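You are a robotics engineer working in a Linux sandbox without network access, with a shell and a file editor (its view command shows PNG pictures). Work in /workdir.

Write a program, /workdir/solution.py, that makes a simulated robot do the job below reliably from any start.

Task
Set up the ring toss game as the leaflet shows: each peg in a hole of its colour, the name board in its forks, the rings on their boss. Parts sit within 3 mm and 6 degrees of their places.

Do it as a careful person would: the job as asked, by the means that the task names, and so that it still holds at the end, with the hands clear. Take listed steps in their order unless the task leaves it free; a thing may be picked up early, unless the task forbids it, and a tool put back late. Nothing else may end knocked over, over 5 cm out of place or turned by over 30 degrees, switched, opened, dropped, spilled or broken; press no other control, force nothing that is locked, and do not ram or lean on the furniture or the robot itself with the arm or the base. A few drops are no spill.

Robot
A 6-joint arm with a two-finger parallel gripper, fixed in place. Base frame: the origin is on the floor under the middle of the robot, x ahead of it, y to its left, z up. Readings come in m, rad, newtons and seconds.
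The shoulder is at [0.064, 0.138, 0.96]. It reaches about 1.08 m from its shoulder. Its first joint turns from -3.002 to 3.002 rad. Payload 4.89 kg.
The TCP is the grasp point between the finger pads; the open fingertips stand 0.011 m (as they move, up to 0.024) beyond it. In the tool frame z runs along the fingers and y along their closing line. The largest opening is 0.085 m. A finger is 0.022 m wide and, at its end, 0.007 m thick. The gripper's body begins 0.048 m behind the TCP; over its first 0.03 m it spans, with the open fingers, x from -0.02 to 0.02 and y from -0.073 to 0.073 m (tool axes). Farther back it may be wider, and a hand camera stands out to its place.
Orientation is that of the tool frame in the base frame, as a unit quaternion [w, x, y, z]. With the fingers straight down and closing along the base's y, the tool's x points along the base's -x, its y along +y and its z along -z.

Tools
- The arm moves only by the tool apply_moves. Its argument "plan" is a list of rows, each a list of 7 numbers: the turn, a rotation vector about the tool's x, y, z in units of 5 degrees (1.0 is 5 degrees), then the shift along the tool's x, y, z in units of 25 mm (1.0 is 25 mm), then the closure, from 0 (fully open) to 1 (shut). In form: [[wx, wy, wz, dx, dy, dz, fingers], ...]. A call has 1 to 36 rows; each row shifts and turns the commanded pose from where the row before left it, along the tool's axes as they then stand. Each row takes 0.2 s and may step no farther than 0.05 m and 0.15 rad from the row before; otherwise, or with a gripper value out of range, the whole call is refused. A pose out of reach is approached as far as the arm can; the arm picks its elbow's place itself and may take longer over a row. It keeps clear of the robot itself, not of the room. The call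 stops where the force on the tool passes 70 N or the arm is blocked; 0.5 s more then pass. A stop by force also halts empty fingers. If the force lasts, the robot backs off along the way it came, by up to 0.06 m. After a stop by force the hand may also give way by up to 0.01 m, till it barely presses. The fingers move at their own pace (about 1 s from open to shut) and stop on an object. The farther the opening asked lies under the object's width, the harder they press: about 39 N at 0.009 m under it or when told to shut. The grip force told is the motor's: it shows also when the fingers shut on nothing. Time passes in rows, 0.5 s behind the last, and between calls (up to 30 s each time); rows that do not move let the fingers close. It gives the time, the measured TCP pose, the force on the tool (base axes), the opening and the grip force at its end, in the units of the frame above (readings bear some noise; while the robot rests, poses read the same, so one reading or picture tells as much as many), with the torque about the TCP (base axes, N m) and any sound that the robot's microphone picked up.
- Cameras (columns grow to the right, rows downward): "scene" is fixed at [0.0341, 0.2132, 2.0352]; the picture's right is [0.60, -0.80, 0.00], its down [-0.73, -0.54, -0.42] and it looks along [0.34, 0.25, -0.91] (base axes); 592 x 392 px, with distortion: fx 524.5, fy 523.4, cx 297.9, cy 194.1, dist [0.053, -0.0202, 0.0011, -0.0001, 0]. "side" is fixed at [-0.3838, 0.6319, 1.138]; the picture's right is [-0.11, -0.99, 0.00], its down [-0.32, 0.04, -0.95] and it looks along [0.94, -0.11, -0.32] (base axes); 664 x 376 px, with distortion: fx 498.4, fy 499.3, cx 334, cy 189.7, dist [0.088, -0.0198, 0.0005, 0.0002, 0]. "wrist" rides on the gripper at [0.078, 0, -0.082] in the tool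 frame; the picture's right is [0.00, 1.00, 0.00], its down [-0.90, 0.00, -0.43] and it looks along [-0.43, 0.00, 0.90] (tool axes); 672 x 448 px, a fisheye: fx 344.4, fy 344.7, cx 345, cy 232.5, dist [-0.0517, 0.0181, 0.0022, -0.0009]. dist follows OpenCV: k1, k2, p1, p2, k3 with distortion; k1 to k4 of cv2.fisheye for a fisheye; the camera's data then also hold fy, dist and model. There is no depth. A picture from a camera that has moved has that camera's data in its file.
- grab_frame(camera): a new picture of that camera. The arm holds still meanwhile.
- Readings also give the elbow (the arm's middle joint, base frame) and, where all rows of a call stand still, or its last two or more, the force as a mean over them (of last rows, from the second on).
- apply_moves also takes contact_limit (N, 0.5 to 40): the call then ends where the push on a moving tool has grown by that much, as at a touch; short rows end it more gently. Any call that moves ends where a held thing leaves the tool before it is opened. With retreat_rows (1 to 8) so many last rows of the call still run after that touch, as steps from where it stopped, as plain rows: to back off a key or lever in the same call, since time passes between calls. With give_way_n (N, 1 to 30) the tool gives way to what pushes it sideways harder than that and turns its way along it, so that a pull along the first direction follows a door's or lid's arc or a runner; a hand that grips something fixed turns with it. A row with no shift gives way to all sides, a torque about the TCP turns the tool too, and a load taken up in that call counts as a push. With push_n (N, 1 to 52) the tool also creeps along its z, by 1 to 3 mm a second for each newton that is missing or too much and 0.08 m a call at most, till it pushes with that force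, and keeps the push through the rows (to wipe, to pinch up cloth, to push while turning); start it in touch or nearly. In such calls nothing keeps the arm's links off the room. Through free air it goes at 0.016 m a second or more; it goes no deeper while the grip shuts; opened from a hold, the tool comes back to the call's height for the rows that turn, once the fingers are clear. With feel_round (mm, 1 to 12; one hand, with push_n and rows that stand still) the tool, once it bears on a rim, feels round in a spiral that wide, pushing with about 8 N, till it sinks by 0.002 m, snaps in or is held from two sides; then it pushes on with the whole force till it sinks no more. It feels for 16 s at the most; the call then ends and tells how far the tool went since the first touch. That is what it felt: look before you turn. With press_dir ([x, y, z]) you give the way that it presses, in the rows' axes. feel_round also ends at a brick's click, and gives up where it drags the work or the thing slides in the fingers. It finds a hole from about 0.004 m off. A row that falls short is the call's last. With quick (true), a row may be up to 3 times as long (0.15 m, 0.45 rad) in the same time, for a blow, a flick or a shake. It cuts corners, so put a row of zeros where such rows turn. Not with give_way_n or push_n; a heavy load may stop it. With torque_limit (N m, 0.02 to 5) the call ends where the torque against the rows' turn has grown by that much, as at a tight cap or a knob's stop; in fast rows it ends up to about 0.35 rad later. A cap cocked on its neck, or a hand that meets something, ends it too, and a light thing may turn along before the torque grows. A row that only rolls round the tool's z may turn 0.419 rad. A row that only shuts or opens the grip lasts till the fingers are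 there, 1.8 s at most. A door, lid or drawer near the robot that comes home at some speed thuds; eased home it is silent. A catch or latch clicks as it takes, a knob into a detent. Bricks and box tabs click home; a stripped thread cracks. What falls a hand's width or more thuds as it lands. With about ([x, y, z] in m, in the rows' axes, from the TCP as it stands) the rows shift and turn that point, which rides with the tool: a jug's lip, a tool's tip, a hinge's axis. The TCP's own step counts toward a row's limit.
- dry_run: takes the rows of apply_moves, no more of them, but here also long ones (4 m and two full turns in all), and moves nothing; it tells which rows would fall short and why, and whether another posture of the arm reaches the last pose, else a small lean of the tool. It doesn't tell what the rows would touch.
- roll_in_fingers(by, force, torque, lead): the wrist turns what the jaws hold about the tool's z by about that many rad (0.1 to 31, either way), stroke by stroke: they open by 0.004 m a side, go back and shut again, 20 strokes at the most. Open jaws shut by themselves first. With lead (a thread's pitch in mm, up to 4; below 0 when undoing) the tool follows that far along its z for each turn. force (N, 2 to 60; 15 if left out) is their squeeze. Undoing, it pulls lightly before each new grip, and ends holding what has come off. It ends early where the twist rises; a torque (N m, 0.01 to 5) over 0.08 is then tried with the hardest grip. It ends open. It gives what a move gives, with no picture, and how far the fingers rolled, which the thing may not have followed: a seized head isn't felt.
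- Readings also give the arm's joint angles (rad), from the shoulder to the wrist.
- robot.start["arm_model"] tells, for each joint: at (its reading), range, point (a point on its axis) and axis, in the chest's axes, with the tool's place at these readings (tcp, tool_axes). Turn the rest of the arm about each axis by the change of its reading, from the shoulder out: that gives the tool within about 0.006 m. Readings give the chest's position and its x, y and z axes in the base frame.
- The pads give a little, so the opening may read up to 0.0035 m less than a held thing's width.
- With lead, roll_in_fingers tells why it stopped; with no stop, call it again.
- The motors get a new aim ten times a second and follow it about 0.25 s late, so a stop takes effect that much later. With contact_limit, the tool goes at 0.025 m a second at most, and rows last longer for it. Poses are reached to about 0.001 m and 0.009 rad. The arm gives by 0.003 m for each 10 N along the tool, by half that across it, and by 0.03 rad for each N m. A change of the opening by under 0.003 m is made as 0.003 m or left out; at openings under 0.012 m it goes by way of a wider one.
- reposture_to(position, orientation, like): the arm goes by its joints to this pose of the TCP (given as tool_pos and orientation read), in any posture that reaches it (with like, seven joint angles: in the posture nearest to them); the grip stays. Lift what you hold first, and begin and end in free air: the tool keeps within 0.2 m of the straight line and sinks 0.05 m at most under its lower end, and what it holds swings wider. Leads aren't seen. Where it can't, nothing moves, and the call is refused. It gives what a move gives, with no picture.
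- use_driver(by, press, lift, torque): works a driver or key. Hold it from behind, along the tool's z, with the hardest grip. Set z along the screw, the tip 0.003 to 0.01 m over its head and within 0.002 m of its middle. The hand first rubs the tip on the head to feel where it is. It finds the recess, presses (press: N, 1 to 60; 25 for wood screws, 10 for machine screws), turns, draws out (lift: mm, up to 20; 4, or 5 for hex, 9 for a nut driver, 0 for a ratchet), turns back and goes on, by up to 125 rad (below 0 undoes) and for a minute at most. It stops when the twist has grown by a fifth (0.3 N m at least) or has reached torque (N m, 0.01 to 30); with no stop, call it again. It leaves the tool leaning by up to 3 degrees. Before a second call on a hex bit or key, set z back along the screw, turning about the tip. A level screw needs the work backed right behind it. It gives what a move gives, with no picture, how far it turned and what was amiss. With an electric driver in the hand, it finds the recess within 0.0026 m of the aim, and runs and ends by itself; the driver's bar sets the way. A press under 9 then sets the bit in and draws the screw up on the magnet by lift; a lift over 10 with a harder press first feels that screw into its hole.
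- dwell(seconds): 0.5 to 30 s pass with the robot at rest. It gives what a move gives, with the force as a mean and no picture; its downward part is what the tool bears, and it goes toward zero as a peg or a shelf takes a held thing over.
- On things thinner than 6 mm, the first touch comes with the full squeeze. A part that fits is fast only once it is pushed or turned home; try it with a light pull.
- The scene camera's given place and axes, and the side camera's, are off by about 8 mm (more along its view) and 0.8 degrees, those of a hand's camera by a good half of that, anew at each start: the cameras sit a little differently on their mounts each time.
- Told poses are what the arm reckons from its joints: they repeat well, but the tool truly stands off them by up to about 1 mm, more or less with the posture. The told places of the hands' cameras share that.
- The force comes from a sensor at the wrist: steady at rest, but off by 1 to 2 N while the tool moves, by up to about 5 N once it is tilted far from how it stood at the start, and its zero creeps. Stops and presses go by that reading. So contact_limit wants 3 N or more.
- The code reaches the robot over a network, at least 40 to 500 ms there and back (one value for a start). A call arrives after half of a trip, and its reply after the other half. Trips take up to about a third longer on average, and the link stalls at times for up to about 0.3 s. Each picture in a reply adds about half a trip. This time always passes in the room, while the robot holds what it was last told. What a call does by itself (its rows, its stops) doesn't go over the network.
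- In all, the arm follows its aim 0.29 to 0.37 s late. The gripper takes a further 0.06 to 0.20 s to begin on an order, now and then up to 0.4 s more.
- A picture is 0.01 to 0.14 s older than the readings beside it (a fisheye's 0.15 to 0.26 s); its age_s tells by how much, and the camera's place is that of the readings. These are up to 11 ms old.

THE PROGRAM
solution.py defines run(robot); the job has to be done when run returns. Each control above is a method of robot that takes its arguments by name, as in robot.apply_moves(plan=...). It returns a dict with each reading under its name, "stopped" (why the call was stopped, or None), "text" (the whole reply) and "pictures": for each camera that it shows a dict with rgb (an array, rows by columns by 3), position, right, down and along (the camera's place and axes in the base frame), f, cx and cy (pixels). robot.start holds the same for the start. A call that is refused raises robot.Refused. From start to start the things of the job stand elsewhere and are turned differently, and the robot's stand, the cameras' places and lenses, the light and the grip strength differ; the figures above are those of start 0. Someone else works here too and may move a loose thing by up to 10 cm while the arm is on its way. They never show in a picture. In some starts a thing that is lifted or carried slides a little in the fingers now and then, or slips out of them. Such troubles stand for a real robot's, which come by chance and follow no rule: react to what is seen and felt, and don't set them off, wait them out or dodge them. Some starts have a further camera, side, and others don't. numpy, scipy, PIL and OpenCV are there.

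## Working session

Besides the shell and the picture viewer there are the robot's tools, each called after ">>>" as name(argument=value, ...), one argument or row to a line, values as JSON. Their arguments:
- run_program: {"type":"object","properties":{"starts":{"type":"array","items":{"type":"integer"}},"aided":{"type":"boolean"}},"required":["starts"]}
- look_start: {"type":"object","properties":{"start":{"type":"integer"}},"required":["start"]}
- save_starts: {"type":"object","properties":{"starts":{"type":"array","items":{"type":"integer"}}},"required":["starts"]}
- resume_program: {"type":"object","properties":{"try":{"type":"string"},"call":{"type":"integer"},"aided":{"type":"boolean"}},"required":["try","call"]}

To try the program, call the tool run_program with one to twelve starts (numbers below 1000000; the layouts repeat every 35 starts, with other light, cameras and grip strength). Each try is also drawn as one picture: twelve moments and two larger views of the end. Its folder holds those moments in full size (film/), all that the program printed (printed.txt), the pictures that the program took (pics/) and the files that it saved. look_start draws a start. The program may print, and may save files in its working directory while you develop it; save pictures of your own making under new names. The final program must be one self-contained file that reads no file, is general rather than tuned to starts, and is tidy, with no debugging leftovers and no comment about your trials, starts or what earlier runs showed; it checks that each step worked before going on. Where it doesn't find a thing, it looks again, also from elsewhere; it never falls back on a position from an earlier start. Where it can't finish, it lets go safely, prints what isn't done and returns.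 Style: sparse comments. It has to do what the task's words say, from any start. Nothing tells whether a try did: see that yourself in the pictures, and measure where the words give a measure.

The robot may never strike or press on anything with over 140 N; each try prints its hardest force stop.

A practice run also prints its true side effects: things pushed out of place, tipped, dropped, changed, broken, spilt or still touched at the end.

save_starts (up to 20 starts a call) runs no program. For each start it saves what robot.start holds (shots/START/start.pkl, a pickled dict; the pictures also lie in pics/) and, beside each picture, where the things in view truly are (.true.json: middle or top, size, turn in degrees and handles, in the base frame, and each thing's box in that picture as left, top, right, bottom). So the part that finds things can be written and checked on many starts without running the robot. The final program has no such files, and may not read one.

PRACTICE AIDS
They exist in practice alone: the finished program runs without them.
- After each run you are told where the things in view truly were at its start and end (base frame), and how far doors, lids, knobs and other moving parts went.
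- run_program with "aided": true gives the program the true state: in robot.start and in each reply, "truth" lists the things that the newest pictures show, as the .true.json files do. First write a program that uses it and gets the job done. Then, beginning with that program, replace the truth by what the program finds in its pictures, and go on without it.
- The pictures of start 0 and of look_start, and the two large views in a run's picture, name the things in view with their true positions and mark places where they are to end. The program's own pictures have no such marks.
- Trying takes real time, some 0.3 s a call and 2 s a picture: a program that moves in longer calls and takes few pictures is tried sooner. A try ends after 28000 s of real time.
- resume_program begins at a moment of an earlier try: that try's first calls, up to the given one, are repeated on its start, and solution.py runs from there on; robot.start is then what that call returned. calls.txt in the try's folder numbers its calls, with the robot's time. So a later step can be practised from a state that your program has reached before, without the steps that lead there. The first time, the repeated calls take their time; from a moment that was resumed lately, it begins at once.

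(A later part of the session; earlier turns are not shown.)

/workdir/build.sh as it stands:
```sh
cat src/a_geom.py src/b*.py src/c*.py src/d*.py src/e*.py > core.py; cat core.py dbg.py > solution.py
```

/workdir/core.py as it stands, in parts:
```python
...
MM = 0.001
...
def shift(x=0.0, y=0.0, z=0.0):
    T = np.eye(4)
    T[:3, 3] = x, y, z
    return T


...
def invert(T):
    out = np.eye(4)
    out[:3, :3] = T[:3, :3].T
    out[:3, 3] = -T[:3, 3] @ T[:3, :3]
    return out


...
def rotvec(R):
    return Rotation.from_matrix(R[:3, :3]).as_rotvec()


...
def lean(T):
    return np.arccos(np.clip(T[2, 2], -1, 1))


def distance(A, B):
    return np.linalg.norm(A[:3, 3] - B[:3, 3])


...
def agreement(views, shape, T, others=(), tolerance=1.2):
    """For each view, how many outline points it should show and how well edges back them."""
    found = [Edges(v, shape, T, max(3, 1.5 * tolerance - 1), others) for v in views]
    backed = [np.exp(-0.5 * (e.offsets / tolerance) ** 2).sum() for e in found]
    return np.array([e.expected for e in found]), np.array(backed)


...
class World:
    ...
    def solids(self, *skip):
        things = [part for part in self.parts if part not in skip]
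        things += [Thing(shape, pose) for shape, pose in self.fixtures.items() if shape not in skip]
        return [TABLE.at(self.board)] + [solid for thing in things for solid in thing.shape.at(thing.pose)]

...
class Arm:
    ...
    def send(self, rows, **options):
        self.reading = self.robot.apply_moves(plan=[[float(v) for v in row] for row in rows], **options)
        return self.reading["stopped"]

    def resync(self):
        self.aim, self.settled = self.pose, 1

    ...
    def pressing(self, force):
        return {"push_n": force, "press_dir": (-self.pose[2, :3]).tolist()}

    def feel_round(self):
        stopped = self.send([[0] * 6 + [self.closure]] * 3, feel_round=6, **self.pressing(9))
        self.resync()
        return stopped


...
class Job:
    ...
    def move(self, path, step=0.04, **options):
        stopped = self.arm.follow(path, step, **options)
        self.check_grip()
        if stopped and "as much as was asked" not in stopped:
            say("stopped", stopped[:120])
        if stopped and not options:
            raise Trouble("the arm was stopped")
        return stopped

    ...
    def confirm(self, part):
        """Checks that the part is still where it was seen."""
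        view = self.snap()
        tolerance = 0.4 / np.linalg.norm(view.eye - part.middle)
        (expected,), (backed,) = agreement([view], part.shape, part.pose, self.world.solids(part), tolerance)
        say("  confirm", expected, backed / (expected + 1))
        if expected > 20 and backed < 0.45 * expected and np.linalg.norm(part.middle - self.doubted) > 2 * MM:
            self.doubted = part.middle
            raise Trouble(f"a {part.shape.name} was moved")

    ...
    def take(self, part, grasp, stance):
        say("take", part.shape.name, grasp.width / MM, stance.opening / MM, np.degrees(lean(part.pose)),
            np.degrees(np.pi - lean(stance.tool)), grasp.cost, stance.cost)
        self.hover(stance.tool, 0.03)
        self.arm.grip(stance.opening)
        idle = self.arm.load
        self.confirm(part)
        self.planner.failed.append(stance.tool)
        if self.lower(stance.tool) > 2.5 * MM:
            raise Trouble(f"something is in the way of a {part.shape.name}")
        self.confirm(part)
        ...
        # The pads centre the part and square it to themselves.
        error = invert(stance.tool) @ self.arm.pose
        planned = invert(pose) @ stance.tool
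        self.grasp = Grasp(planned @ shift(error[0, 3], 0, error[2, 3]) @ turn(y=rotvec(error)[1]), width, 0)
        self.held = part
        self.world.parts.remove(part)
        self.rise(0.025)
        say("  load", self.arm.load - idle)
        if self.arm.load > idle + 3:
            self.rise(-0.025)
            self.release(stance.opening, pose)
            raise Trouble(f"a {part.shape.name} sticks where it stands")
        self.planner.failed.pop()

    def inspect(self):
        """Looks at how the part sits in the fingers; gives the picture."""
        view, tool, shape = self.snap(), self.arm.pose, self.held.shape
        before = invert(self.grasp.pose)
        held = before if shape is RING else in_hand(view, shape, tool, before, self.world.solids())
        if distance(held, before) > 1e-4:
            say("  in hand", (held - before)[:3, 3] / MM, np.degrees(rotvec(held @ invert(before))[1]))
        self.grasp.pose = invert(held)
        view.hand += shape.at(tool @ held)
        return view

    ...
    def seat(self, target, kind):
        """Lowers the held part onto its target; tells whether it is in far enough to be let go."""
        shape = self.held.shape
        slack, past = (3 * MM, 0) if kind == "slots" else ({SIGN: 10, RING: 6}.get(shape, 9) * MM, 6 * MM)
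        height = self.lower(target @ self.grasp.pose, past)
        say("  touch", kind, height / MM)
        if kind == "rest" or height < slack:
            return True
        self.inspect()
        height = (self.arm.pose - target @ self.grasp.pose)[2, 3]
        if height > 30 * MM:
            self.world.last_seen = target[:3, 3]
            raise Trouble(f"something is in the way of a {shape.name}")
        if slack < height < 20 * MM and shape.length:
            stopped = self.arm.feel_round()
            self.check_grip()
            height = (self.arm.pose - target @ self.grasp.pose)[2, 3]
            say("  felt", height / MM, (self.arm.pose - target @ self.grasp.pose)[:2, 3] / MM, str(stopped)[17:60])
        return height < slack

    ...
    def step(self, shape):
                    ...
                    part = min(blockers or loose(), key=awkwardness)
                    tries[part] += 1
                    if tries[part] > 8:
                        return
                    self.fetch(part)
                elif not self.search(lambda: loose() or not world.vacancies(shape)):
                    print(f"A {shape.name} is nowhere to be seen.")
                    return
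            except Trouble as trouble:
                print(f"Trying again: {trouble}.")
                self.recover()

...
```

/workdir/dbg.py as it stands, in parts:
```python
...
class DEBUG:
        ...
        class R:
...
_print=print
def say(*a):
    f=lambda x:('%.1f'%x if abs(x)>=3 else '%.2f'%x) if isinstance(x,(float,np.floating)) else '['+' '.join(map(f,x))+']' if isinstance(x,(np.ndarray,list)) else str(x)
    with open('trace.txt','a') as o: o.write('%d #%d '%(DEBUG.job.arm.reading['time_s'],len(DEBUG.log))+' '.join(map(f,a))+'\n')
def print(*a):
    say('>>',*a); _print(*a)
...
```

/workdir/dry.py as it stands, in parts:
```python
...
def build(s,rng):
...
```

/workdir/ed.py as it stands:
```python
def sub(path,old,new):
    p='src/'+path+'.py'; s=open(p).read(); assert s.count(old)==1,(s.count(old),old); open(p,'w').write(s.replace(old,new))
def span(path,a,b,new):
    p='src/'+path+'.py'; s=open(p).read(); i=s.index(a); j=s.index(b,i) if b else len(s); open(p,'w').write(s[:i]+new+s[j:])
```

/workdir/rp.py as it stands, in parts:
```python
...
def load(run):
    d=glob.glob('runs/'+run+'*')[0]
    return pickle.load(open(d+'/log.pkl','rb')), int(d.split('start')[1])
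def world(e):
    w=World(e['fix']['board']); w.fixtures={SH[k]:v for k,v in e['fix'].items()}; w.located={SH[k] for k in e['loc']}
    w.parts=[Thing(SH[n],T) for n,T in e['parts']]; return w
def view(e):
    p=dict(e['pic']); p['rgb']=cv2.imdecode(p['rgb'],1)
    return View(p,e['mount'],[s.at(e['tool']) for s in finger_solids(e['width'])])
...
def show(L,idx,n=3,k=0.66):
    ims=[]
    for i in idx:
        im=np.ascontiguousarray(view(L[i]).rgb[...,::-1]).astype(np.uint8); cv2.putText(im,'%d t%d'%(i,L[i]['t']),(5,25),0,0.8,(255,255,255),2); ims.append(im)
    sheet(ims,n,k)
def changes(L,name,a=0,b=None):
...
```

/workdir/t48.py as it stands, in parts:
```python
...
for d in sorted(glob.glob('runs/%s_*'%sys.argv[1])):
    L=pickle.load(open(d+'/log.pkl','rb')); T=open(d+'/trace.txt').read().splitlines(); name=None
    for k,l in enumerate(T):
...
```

```bash
cd /workdir && export OMP_NUM_THREADS=1 && cat > t49.py <<'E'
from rp import *
rng=np.random.default_rng(0); R={}
for d in sorted(glob.glob('runs/024_*')):
    L=pickle.load(open(d+'/log.pkl','rb')); T=open(d+'/trace.txt').read().splitlines()
    for k,l in enumerate(T):
        w=l.split()
        if w[2]=='take': name=w[3]; stage=0
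        if w[2]=='confirm':
            stage+=1; e=L[int(w[1][1:])-1]; W=world(e); v=view(e)
            p=min([p for p in W.parts if name in p.shape.name],key=lambda p:np.linalg.norm((p.middle-e['tool'][:3,3])[:2])); oth=W.solids(p)
            if stage==1: continue
            for k in (0.4,0.6,0.8,1.0):
                for dd in (0,5,10,30):
                    a=rng.random()*6.28; (ex,),(b,)=agreement([v],p.shape,shift(dd*MM*np.cos(a),dd*MM*np.sin(a))@p.pose,oth,k/np.linalg.norm(v.eye-p.middle))
                    if ex>20: R.setdefault((k,dd),[]).append(b/ex)
for k,v in R.items(): print(k,len(v),np.percentile(v,[0,2,5,10,50] if k[1]==0 else [50,75,90,97]).round(2))
L,s=load('024_start61'); changes(L,'ring',120); show(L,[133,134,135,136,137,138],3,0.6)
E
python t49.py; grep -B4 -A12 "in the way" runs/024_start61/trace.txt | cut -c1-120
```

```text
(0.4, 0) 203 [0.23 0.31 0.4  0.44 0.73]
(0.4, 5) 203 [0.08 0.2  0.33 0.55]
(0.4, 10) 203 [0.03 0.09 0.16 0.32]
(0.4, 30) 189 [0.   0.02 0.04 0.1 ]
(0.6, 0) 203 [0.32 0.42 0.44 0.51 0.78]
(0.6, 5) 203 [0.16 0.36 0.49 0.63]
(0.6, 10) 203 [0.05 0.16 0.27 0.42]
(0.6, 30) 188 [0.   0.04 0.08 0.18]
(0.8, 0) 203 [0.32 0.45 0.49 0.55 0.81]
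(0.8, 5) 203 [0.3  0.47 0.61 0.72]
(0.8, 10) 203 [0.07 0.22 0.38 0.58]
(0.8, 30) 187 [0.   0.04 0.07 0.14]
(1.0, 0) 203 [0.3  0.48 0.52 0.58 0.83]
(1.0, 5) 203 [0.42 0.58 0.72 0.84]
(1.0, 10) 203 [0.1  0.25 0.39 0.51]
(1.0, 30) 190 [0.   0.04 0.09 0.26]
120 894 ring [((1, 1, 34), 0), ((236, 5, 14), 0), ((319, 1, 14), 0), ((402, -4, 14), 0)]
124 920 ring [((236, 5, 48), 0)]
125 926 ring [((118, -80, 95), 0)]
126 941 ring [((119, -79, 30), 0)]
130 965 ring [((318, 1, 48), 0)]
131 971 ring [((119, -80, 97), 0)]
132 986 ring [((118, -80, 42), 0)]
135 1014 ring [((324, 9, 14), 0)]
141 1047 ring [((323, 8, 39), 0)]
142 1051 ring [((119, -80, 108), 0)]
143 1067 ring [((118, -80, 54), 0)]
965 #131 put place 0.00 0.40
977 #132   touch place -0.30
991 #134 take ring 69.0 85.0 0.00 0.00 0.30 0.47
996 #135   confirm 118 0.97
1005 #135 >> Trying again: something is in the way of a ring.
1027 #139 take ring 69.0 85.0 0.00 0.00 0.30 0.47
1034 #140   confirm 118 0.98
1042 #141   confirm 190 0.85
1047 #141   load 0.85
1047 #142 put place 0.11 0.58
1057 #143   touch place 0.10
1099 #150 >> The game is set up.
1099 #150 >> real 1268s cpu 76s pics 150
```

View /workdir/v/a.png

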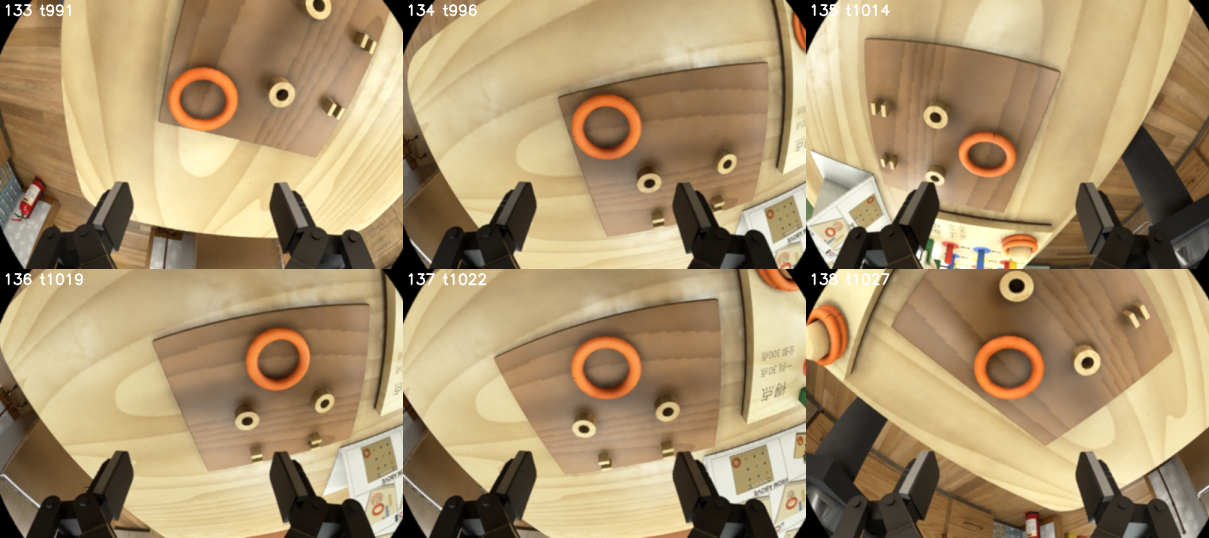

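```bash
cd /workdir && export OMP_NUM_THREADS=1 && cat > e18.py <<'E'
from ed import *
sub('e_job','tolerance = 0.4 / np.linalg.norm','tolerance = 0.6 / np.linalg.norm')
sub('e_job','backed < 0.45 * expected and','backed < 0.3 * expected and')
sub('e_job','self.arm.load > idle + 3:','self.arm.load > idle + 2.5:')
sub('e_job','''        if stopped and "as much as was asked" not in stopped:
            say("stopped", stopped[:120])
''','''        say(*["stopped", stopped[:120]] if stopped and "as much as was asked" not in stopped else [])
''')
sub('e_job','''        if distance(held, before) > 1e-4:
            say("  in hand", (held - before)[:3, 3] / MM, np.degrees(rotvec(held @ invert(before))[1]))
''','''        say(*["  in hand", (held - before)[:3, 3] / MM, np.degrees(rotvec(held @ invert(before))[1])] * int(distance(held, before) > 1e-4))
''')
sub('e_job','''np.degrees(lean(part.pose)),
            np.degrees(np.pi''','''np.degrees(lean(part.pose)), np.degrees(np.pi''')
sub('e_job','            stopped = self.arm.feel_round()\n','            self.arm.feel_round()\n')
sub('e_job',', str(stopped)[17:60])',')')
sub('c_arm','''        stopped = self.send([[0] * 6 + [self.closure]] * 3, feel_round=6, **self.pressing(9))
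        self.resync()
        return stopped
''','''        self.send([[0] * 6 + [self.closure]] * 3, feel_round=6, **self.pressing(9))
        self.resync()
''')
sub('e_job','''            except Trouble as trouble:
                print(f"Trying''','''            except (Trouble, self.robot.Refused) as trouble:
                print(f"Trying''')
s=open('dbg.py').read().replace("def say(*a):\n","def say(*a):\n    if not a: return\n"); open('dbg.py','w').write(s)
E
python e18.py; cat > final.sh <<'E'
sh build.sh; grep -v '^ *say(\|^ *DEBUG\.' core.py > final.py; cp final.py solution.py
E
sh final.sh; python -c "import ast;ast.parse(open('final.py').read())"; awk 'length>120{print FILENAME": "FNR": "length}' final.py; grep -n "say\|DEBUG" final.py; python -m pyflakes final.py 2>&1 | head; python - <<'E'
import re,collections
s=open('/workdir/final.py').read()
names=set(re.findall(r'def (\w+)',s))|set(re.findall(r'^([A-Z_]+) =',s,re.M))|set(re.findall(r'self\.(\w+) =',s))
print([n for n in names if len(re.findall(r'\b'+n+r'\b',s))<2])
E
awk 'length>120' final.py
```

```text
final.py: 241: 121
final.py: 409: 121
final.py: 911: 123
final.py: 1288: 124
final.py: 1307: 122
final.py: 1326: 121
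final.py: 1327: 122
python3.13: No module named pyflakes
['BETWEEN_PADS', 'make_patch', 'make_paint', 'make_contrast', 'make_hsv', 'make_painted', 'make_depth']
    shape.skin = np.vstack([circle(29.5 + 6 * np.cos(a), 6 + 6 * np.sin(a), count=40) for a in np.arange(8) * np.pi / 4])
        vividness = np.minimum(saturation - np.interp(hue, np.linspace(low, high, len(least)), least), most - saturation)
        return [part for part in self.parts if not self.placed(part) and gaps(skin, part.shape.at(part.pose)).min() < room]
        if q is None or self.model.solve(lift(tool, 0.09)) is None or gaps(self.model.spheres(q), solids, 0.1).min() < 0.07:
            bounds += 1.0 * (np.abs(tools - T)[:, :3, 3].max(1) < 0.01) * (np.abs(tools - T)[:, :3, :3].max((1, 2)) < 0.2)
            holes = [T for T in holes if set(world.blockers(shape, T, 0.02)) <= {part} and distance(T, part.pose) > 0.01]
            entries += [(T @ turn(z=i * np.pi / 4), 1.2, "rack") for T in holes for i in range(4 if shape is FORK else 1)]
```

```bash
cd /workdir && ls && wc -l src/*.py && cat final.sh && cat ed.py && awk 'length>120 {print FILENAME": "FNR": "$0}' src/*.py; grep -n BETWEEN_PADS src/*.py
```

```text
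ba0.py
base.py
build.sh
cal.pkl
cam.py
core.py
d0.txt
d1.txt
dbg.py
drop.py
drop2.py
dry.py
ds.py
e1.py
e10.py
e11.py
e12.py
e13.py
e14.py
e15.py
e16.py
e17.py
e18.py
e2.py
e3.py
e4.py
e5.py
e6.py
e7.py
e8.py
e9.py
ed.py
final.py
final.sh
hard1.pkl
hard2.pkl
m0.npy
m1.py
m2.py
mc.py
mc2.py
mont.py
o1.txt
o2.txt
old
pics
rp.py
runs
shots
solution.py
src
src_v14
src_v23
start0
t1.py
t10.py
t11.py
t2.py
t20.py
t21.py
t22.py
t23.py
t24.py
t25.py
t26.py
t27.py
t28.py
t29.py
t3.py
t30.py
t31.py
t32.py
t33.py
t34.py
t35.py
t36.py
t37.py
t38.py
t39.py
t4.py
t40.py
t41.py
t42.py
t43.py
t44.py
t45.py
t46.py
t47.py
t48.py
t49.py
t5.py
t6.py
t7.py
t8.py
t9.py
tr.py
v
viz.py
w34.pkl
  159 src/a_geom.py
  142 src/b1_model.py
  128 src/b2_view.py
  163 src/b3_fit.py
  257 src/b4_find.py
  191 src/b5_world.py
  156 src/c_arm.py
  261 src/d_plan.py
  355 src/e_job.py
 1812 total
sh build.sh; grep -v '^ *say(\|^ *DEBUG\.' core.py > final.py; cp final.py solution.py
def sub(path,old,new):
    p='src/'+path+'.py'; s=open(p).read(); assert s.count(old)==1,(s.count(old),old); open(p,'w').write(s.replace(old,new))
def span(path,a,b,new):
    p='src/'+path+'.py'; s=open(p).read(); i=s.index(a); j=s.index(b,i) if b else len(s); open(p,'w').write(s[:i]+new+s[j:])
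src/b1_model.py: 82:     shape.skin = np.vstack([circle(29.5 + 6 * np.cos(a), 6 + 6 * np.sin(a), count=40) for a in np.arange(8) * np.pi / 4])
src/b2_view.py: 108:         vividness = np.minimum(saturation - np.interp(hue, np.linspace(low, high, len(least)), least), most - saturation)
src/b5_world.py: 62:         return [part for part in self.parts if not self.placed(part) and gaps(skin, part.shape.at(part.pose)).min() < room]
src/d_plan.py: 92:         if q is None or self.model.solve(lift(tool, 0.09)) is None or gaps(self.model.spheres(q), solids, 0.1).min() < 0.07:
src/d_plan.py: 111:             bounds += 1.0 * (np.abs(tools - T)[:, :3, 3].max(1) < 0.01) * (np.abs(tools - T)[:, :3, :3].max((1, 2)) < 0.2)
src/d_plan.py: 130:             holes = [T for T in holes if set(world.blockers(shape, T, 0.02)) <= {part} and distance(T, part.pose) > 0.01]
src/d_plan.py: 131:             entries += [(T @ turn(z=i * np.pi / 4), 1.2, "rack") for T in holes for i in range(4 if shape is FORK else 1)]
src/e_job.py: 173:         say("take", part.shape.name, grasp.width / MM, stance.opening / MM, np.degrees(lean(part.pose)), np.degrees(np.pi - lean(stance.tool)), grasp.cost, stance.cost)
src/e_job.py: 208:         say(*["  in hand", (held - before)[:3, 3] / MM, np.degrees(rotvec(held @ invert(before))[1])] * int(distance(held, before) > 1e-4))
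src/b3_fit.py:73:BETWEEN_PADS = (0, 2, 4)
```

```bash
cd /workdir && cat src/a_geom.py src/b1_model.py src/b2_view.py
```

```text
"""Sets up the ring toss game in the leaflet's order: forks, name board, pegs, rings."""
import collections
import copy
import functools
import itertools

import cv2
import numpy as np
from scipy.ndimage import maximum_filter1d
from scipy.spatial.transform import Rotation

MM = 0.001
UP = np.array([0.0, 0.0, 1.0])


# ---------------------------------------------------------------- geometry

def shift(x=0.0, y=0.0, z=0.0):
    T = np.eye(4)
    T[:3, 3] = x, y, z
    return T


def turn(x=0.0, y=0.0, z=0.0):
    T = np.eye(4)
    T[:3, :3] = cv2.Rodrigues(np.array([x, y, z], float))[0]
    return T


def frame(origin, axes):
    T = shift(*origin)
    u, _, vt = np.linalg.svd(axes)
    T[:3, :3] = u @ vt
    return T


def invert(T):
    out = np.eye(4)
    out[:3, :3] = T[:3, :3].T
    out[:3, 3] = -T[:3, 3] @ T[:3, :3]
    return out


def carry(T, points):
    return np.asarray(points, float) @ T[:3, :3].T + T[:3, 3]


def rotvec(R):
    return Rotation.from_matrix(R[:3, :3]).as_rotvec()


def heading(T):
    return np.arctan2(T[1, 0], T[0, 0])


def lean(T):
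    return np.arccos(np.clip(T[2, 2], -1, 1))


def distance(A, B):
    return np.linalg.norm(A[:3, 3] - B[:3, 3])


def at_height(T, z):
    return shift(z=z - T[2, 3]) @ T


def lift(T, dz):
    return shift(z=dz) @ T


def hand_down(point, yaw):
    """Tool pose with the fingers straight down and the camera's side facing yaw."""
    return shift(*point) @ turn(z=yaw) @ turn(x=np.pi)


def unit(v):
    return v / (np.linalg.norm(v, axis=-1, keepdims=True) + 1e-12)


def wrap(angle, period=2 * np.pi):
    return (angle + period / 2) % period - period / 2


def between(A, B, step, angle):
    """Evenly spaced poses from just after A up to B."""
    spin = rotvec(invert(A) @ B)
    count = int(max(distance(A, B) / step, np.linalg.norm(spin) / angle)) + 1
    return [shift(*(B - A)[:3, 3] * t) @ A @ turn(*spin * t) for t in np.arange(1, count + 1) / count]


class Solid:
    """A box, or an upright cylinder inside that box, between two corners given in mm."""

    def __init__(self, low, high, round_=False, colour=None):
        self.round, self.colour = round_, colour
        self.half = (np.array(high) - low) * MM / 2
        self.radius = np.linalg.norm(self.half)
        self.centre = shift(*(np.array(high) + low) * MM / 2)

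    def at(self, T):
        moved = copy.copy(self)
        moved.centre = T @ self.centre
        return moved

    def local(self, points):
        return (points - self.centre[:3, 3]) @ self.centre[:3, :3]

    def gap(self, points):
        q = np.abs(self.local(points))
        if self.round:
            q = np.stack([np.hypot(q[:, 0], q[:, 1]), q[:, 2]], 1) - self.half[1:]
        else:
            q = q - self.half

    def entry(self, origins, rays, margin=0.0):
        """How far each ray runs till it enters the solid."""
        o, d, half = self.local(origins), rays @ self.centre[:3, :3] + 1e-12, np.maximum(self.half + margin, 1e-4)
        a, b = (-half - o) / d, (half - o) / d
        enter, leave = np.minimum(a, b).max(-1), np.maximum(a, b).min(-1)
        if self.round:
            o, d = o[..., :2], d[..., :2]
            middle = -(o * d).sum(-1) / (d * d).sum(-1)
            spare = half[0] ** 2 - ((o + middle[..., None] * d) ** 2).sum(-1)
            chord = np.sign(spare) * np.sqrt(np.abs(spare) / (d * d).sum(-1))
            enter, leave = np.maximum(enter, middle - chord), np.minimum(leave, middle + chord)
        return np.where((enter < leave) & (leave > 0), enter, np.inf)

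    def corners(self):
        return carry(self.centre, self.half * list(itertools.product((-1, 1), repeat=3)))

    def surface(self, step):
        grid = np.meshgrid(*[np.linspace(-1, 1, int(np.ceil(2 * h / step)) + 1) for h in self.half])
        q = np.stack(grid, -1).reshape(-1, 3)
        q = q[np.abs(q).max(1) > 0.999]
        if self.round:
            q[:, :2] = unit(q[:, :2]) * np.abs(q[:, :2]).max(1, keepdims=True)
        return carry(self.centre, q * self.half)

    def border(self, inset):
        """Points round the top face, that far inside its edge."""
        t, one = np.linspace(-0.85, 0.85, 7), np.ones(7)
        sides = np.vstack([np.c_[t, one], np.c_[t, -one], np.c_[one, t], np.c_[-one, t]])
        xy = sides * self.half[:2] - np.fix(sides) * np.minimum(inset, self.half[:2])
        return carry(self.centre, np.c_[xy, np.full(len(xy), self.half[2])])


def gaps(points, solids, far=0.04):
    """How near the points come to each solid, counted up to far."""
    low, high = points.min(0) - far, points.max(0) + far
    out = np.full(len(solids), far)
    for i, solid in enumerate(solids):
        middle, reach = solid.centre[:3, 3], np.abs(solid.centre[:3, :3]) @ solid.half
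        if (middle + reach > low).all() and (middle - reach < high).all():
            out[i] = min(far, solid.gap(points).min())
    return out


# ---------------------------------------------------------------- the game's parts (mm)

TENON = 14 * MM
BOARD_TOP = 24 * MM
HOLES = [(("yellow", "blue", "red")[(col - row) % 3], -110 + 75 * col, 62 - 72 * row)
         for row in range(3) for col in range(3)]
BOSS = (118, -80)
SLOT_FLOOR = 50


def circle(radius, z=0.0, x=0.0, y=0.0, count=24):
    a = np.arange(count) * 2 * np.pi / count
    return np.c_[x + radius * np.cos(a), y + radius * np.sin(a), np.full(count, z)] * MM


def cylinder(radius, low, high, x=0, y=0, colour=None):
    return Solid((x - radius, y - radius, low), (x + radius, y + radius, high), True, colour)


def poses(points):
    return [shift(*np.array(point) * MM) for point in points]


class Shape:
    """A kind of thing: solids for collisions, coloured convex pieces for its outline, and for a part
    points along its core, half its thickness and its places on the board."""

    def __init__(self, name, solids, pieces, core=(), girth=0.0, places=(), length=0.0):
        self.name, self.solids, self.pieces = name, solids, pieces
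        self.colour = pieces[0][0]
        self.core, self.girth, self.length = np.array(core, float) * MM, girth * MM, length * MM
        self.places = poses(places)
        self.skin = np.vstack([s.surface(4 * MM if len(core) else 0.05) for s in solids])

    def at(self, T):
        return [s.at(T) for s in self.solids]


def peg_shape(colour, length):
    profile = ((7.2, 14.4), (7.8, 15.4), (7.8, length - 5.5), (6.2, length - 2.3), (4.2, length - 0.3))
    body = np.vstack([circle(*ring) for ring in profile])
    core = [(0, 0, z) for z in ((14 + length) / 2, *np.linspace(20, length - 7, 4))]
    return Shape(colour + " peg", [cylinder(8, 14, length, colour=colour), cylinder(5, 0, 14)], [(colour, body)],
                 core, 8, [(x, y, 10) for c, x, y in HOLES if c == colour], length)


def fork_shape():
    stem = Solid((-10, -11, 14), (10, 11, SLOT_FLOOR))
    prongs = [Solid((-10, y, SLOT_FLOOR - 1), (10, y + 6.5, 75)) for y in (-11, 4.5)]
    return Shape("fork", [Solid((-10, -11, 14), (10, 11, 75), colour="green"), cylinder(5, 0, 14)],
                 [("green", s.corners()) for s in [stem, *prongs]],
                 [(0, 0, z) for z in (40, 21, 30, 50, 58)], 10, [(-115, 112, 10), (45, 112, 10)], 75)


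def sign_shape():
    solids = [Solid((-100, -4, 12), (100, 4, 60)), Solid((-69, -4, 0), (69, 4, 13))]
    shape = Shape("name board", solids, [("white", solids[0].corners()[1::2])],
                  [(x, 0, 60) for x in (0, -90, -45, 45, 90)], 4, [(-35, 112, 48)])
    shape.face = solids[0]
    return shape


def sign_side(side):
    """One printed side of the name board."""
    shape = Shape(SIGN.name, SIGN.solids, [("white", s.corners()[s.corners()[:, 1] * side > 0]) for s in SIGN.solids],
                  [(x, 4 * side, z) for x in (0, -90, -45, 45, 90) for z in (20, 52)], 4)
    shape.face = Solid((-100, -24, 0), (100, 24, 4)).at(shift(z=36 * MM) @ turn(x=-side * np.pi / 2))
    return shape


def aspect(shape, T, eye):
    """What shows of a part: of the name board only what faces up is bright enough."""
    if shape is not SIGN or abs(T[2, 2]) > 0.7:
        return shape
    return SIGN_SIDES[int(carry(invert(T), eye)[1] > 0)]


def ring_shape():
    body = np.vstack([circle(29.5 + 6 * np.cos(a), 6 + 6 * np.sin(a), count=40) for a in np.linspace(-1.2, 1.2, 7)])
    shape = Shape("ring", [cylinder(35, 0, 12, colour="orange")], [("orange", body)],
                  circle(29.5, 6, count=10) / MM, 6, [(*BOSS, z) for z in (24, 36, 48)])
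    shape.skin = np.vstack([circle(29.5 + 6 * np.cos(a), 6 + 6 * np.sin(a), count=40) for a in np.arange(8) * np.pi / 4])
    return shape


def slab_shape(name, colour, slab, *others):
    return Shape(name, [slab, *others], [(colour, slab.corners())])


PEGS = {colour: peg_shape(colour, length) for colour, length in (("blue", 94), ("yellow", 79), ("red", 64))}
FORK, SIGN, RING = fork_shape(), sign_shape(), ring_shape()
SIGN_SIDES = [sign_side(-1), sign_side(1)]
STEPS = [FORK, SIGN, *PEGS.values(), RING]

BOARD = Shape("board",
              [Solid((-160, -135, 0), (160, 135, 24)), cylinder(21, 24, 60, *BOSS), cylinder(15, 60, 68, *BOSS),
               *[cylinder(21, 23, 24, x, y, colour) for colour, x, y in HOLES]],
              [(colour, circle(21, 24, x, y, 40)) for colour, x, y in HOLES])
RACK = slab_shape("rack", "brown", Solid((-80, -80, 0), (80, 80, 22)))
RACK_HOLES = poses(itertools.product((-50, 0, 50), (-50, 0, 50), [8]))
TRAY = slab_shape("tray", "brown", Solid((-123, -113, 0), (123, 110, 8)),
                  *[cylinder(13, 8, 22, x) for x in (-50, 50)],
                  *[Solid((x - 9, y, 8), (x + 9, y + 7, 18)) for x in (-45, 45) for y in (63, 80)])
CLIPS = shift(0, 75 * MM, 8 * MM)
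LEAFLET = slab_shape("leaflet", "white", Solid((-210, 0, -1), (210, 297, 0), colour="white").at(turn(x=np.pi / 3)),
                     Solid((-210, 0, 0), (210, 180, 1)))
BEHIND_BOARD = shift(y=183 * MM)
TABLE = Solid((-900, -500, -60), (900, 700, 0))


# ---------------------------------------------------------------- the hand (tool frame)

HEADROOM = 0.115
LENS = np.array([0.078, 0.0, -0.082])
PAD_MIDDLE = 5 * MM
HAND_BODY = [Solid((-20, -42, -90), (20, 42, -48)), cylinder(42, -190, -62), Solid((35, -22, -125), (104, 22, -66))]


def finger_reach(opening):
    """How far the fingertips stand beyond the TCP."""
    return np.sqrt(0.057 ** 2 - (opening / 2 - 0.005) ** 2) - 0.0325


def finger_solids(opening):
    """Tip, pad and the three links behind them, for both fingers."""
    h, tip = opening / 2 / MM, finger_reach(opening) / MM
    joint, knuckle = np.array([0, h + 25.7, tip - 51]), np.array([0, min(55.5 + 0.3 * h, 62.5), -63 - 0.57 * h])
    link = joint - knuckle
    along = shift(*knuckle * MM) @ turn(x=np.arctan2(-link[1], link[2]))
    one = [Solid((-11, h, tip - 10), (11, h + 7.5, tip)), Solid((-11, h, tip - 38), (11, h + 11.5, tip - 10)),
           Solid((-18, h, -50), (18, h + 34, tip - 38)), Solid((-14, -12, 0), (14, 7, np.linalg.norm(link))).at(along),
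           Solid((-14, 30, -95), (14, knuckle[1] + 7, knuckle[2]))]
    return [solid.at(turn(z=a)) for solid in one for a in (0, np.pi)]


@functools.cache
def hand_skin(opening):
    solids = finger_solids(opening) + HAND_BODY
    steps = [4, 4, 6, 6] + [10] * 6 + [12] * 3
    return np.vstack([solid.surface(step * MM) for solid, step in zip(solids, steps)])


# ---------------------------------------------------------------- pictures

def ramp(x, a, b):
    return np.clip((x - a) / (b - a), 0, 1)


# hues (degrees), least saturation across them, most saturation, least value, channel mix for edges
PAINTS = {"red": ((-20, 14), (0.42, 0.55), 2, 0.1, (1, -1, 0)),
          "orange": ((15, 36), (0.66, 0.56), 2, 0.5, (1, -0.3, -0.7)),
          "yellow": ((33, 64), (0.74, 0.38), 2, 0.25, (0.3, 0.7, -1)),
          "green": ((62, 180), (0.36, 0.25, 0.15, 0.15, 0.25), 2, 0.07, (-1, 1, 0)),
          "blue": ((195, 255), (0.28, 0.28), 2, 0.08, (-1, 0, 1)),
          "white": ((-70, 310), (-1, -1), 0.25, 0.3, (-0.7, 0, 1)),
          "brown": ((12, 33), (0.2, 0.2), 0.72, 0.1, (0.5, -1, 0))}
VIVID = ("red", "orange", "yellow", "green", "blue")


class View:
    def __init__(self, picture, mount=None, hand=()):
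        self.rgb = np.asarray(picture["rgb"], np.float32)
        self.told = frame(picture["position"], np.c_[picture["right"], picture["down"], picture["along"]])
        self.focal = np.array([picture["f"], picture.get("fy", picture["f"])])
        self.middle = np.array([picture["cx"], picture["cy"]])
        self.k = np.r_[picture.get("dist", ()), np.zeros(5)]
        self.fisheye = picture.get("model") == "fisheye"
        self.hand = list(hand)
        self.maps = {}
        self.remount(np.eye(4) if mount is None else mount)

    def remount(self, mount):
        self.pose = self.told @ mount
        self.eye = self.pose[:3, 3]

    def seen_from(self, T):
        """The same picture with its camera given in the frame T, and nothing taken as hidden."""
        view = copy.copy(self)
        view.told, view.hand = invert(T) @ self.pose, []
        view.remount(np.eye(4))
        return view

    def project(self, points):
        q, k = (points - self.eye) @ self.pose[:3, :3], self.k
        r = np.hypot(q[..., 0], q[..., 1]) + 1e-12
        if self.fisheye:
            t = np.minimum(np.arctan2(r, q[..., 2]), 1.5)
            s = t * t
            xy = q[..., :2] * (t * (1 + s * (k[0] + s * (k[1] + s * (k[2] + s * k[3])))) / r)[..., None]
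        else:
            depth = np.maximum(q[..., 2], r / 1.2)
            x, y = q[..., 0] / depth, q[..., 1] / depth
            s = x * x + y * y
            g = 1 + s * (k[0] + s * (k[1] + s * k[4]))
            xy = np.stack([x * g + 2 * k[2] * x * y + k[3] * (s + 2 * x * x),
                           y * g + k[2] * (s + 2 * y * y) + 2 * k[3] * x * y], -1)
        return xy * self.focal + self.middle

    def rays(self, pixels):
        xy = (np.asarray(pixels, float) - self.middle) / self.focal
        if self.fisheye:
            xy = cv2.fisheye.undistortPoints(xy[:, None], np.eye(3), self.k[:4])
        else:
            xy = cv2.undistortPoints(xy[:, None], np.eye(3), self.k[:5])
        return unit(np.c_[xy[:, 0], np.ones(len(xy))]) @ self.pose[:3, :3].T

    def inside(self, pixels, border=4):
        height, width = self.rgb.shape[:2]
        u, v = pixels[..., 0], pixels[..., 1]
        ok = (u > border) & (v > border) & (u < width - 1 - border) & (v < height - 1 - border)
        return ok & (np.linalg.norm((pixels - self.middle) / self.focal, axis=-1) < 0.93)

    def sees(self, points, others=(), colour=None):
        """Whether each point is in plain view, and not seen against something else of its colour."""
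        ok = self.inside(self.project(points))
        depths = np.linalg.norm(points - self.eye, axis=1)
        rays = (points - self.eye) / depths[:, None]
        for solids, margin in ((self.hand, 1.5 * MM), (others, -0.5 * MM)):
            for solid in solids:
                middle = solid.centre[:3, 3] - self.eye
                near = ok & (middle @ middle - (rays @ middle) ** 2 < (solid.radius + 3 * MM) ** 2)
                if near.any():
                    alike = colour is not None and solid.colour == colour
                    entry = solid.entry(self.eye, rays[near], 1.5 * MM if alike else margin)
                    ok[near] = np.isinf(entry) if alike else entry > depths[near]
        return ok

    @staticmethod
    def sample(image, pixels):
        flat = pixels.reshape(-1, 2).astype(np.float32)
        if not len(flat):
            return np.zeros(pixels.shape[:-1] + image.shape[2:])
        padded = np.vstack([flat, np.zeros((-len(flat) % 512, 2), np.float32)]).reshape(-1, 512, 2)
        out = cv2.remap(image, padded, None, cv2.INTER_LINEAR).reshape((-1,) + image.shape[2:])
        return out[:len(flat)].reshape(pixels.shape[:-1] + image.shape[2:])

    def map(self, kind, colour=None):
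        if (kind, colour) not in self.maps:
            self.maps[kind, colour] = getattr(self, "make_" + kind)(colour).astype(np.float32)
        return self.maps[kind, colour]

    def make_hsv(self, _):
        return cv2.cvtColor(cv2.GaussianBlur(self.rgb, (0, 0), 0.7) / 255, cv2.COLOR_RGB2HSV)

    def make_paint(self, colour):
        """From 0 to 1, how surely each pixel has this colour."""
        hue, saturation, value = cv2.split(self.map("hsv"))
        (low, high), least, most, darkest, _ = PAINTS[colour]
        hue = (hue + 60) % 360 - 60
        vividness = np.minimum(saturation - np.interp(hue, np.linspace(low, high, len(least)), least), most - saturation)
        return (ramp(np.minimum(hue - low, high - hue), -2.5, 2.5) * ramp(vividness, -0.06, 0.06)
                * ramp(value, 0.75 * darkest, 1.25 * darkest))

    def make_contrast(self, colour):
        return cv2.GaussianBlur(self.rgb @ np.array(PAINTS[colour][4], np.float32), (0, 0), 0.6)

    def make_patch(self, colour):
        """The pixels of this colour, with highlights, print and the forks' dark slots filled in."""
        size = {"green": 15, "white": 9}.get(colour, 3)
        mask = (self.map("paint", colour) > 0.5).astype(np.uint8)
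        return cv2.morphologyEx(mask, cv2.MORPH_CLOSE, np.ones((size, size)))

    def make_depth(self, colour):
        """How many pixels deep each pixel lies in a patch of this colour."""
        return cv2.distanceTransform(self.map("patch", colour).astype(np.uint8), cv2.DIST_L2, 5)

    def make_painted(self, _):
        return cv2.dilate(np.max([self.map("paint", colour) for colour in VIVID], 0), np.ones((3, 3)))
```

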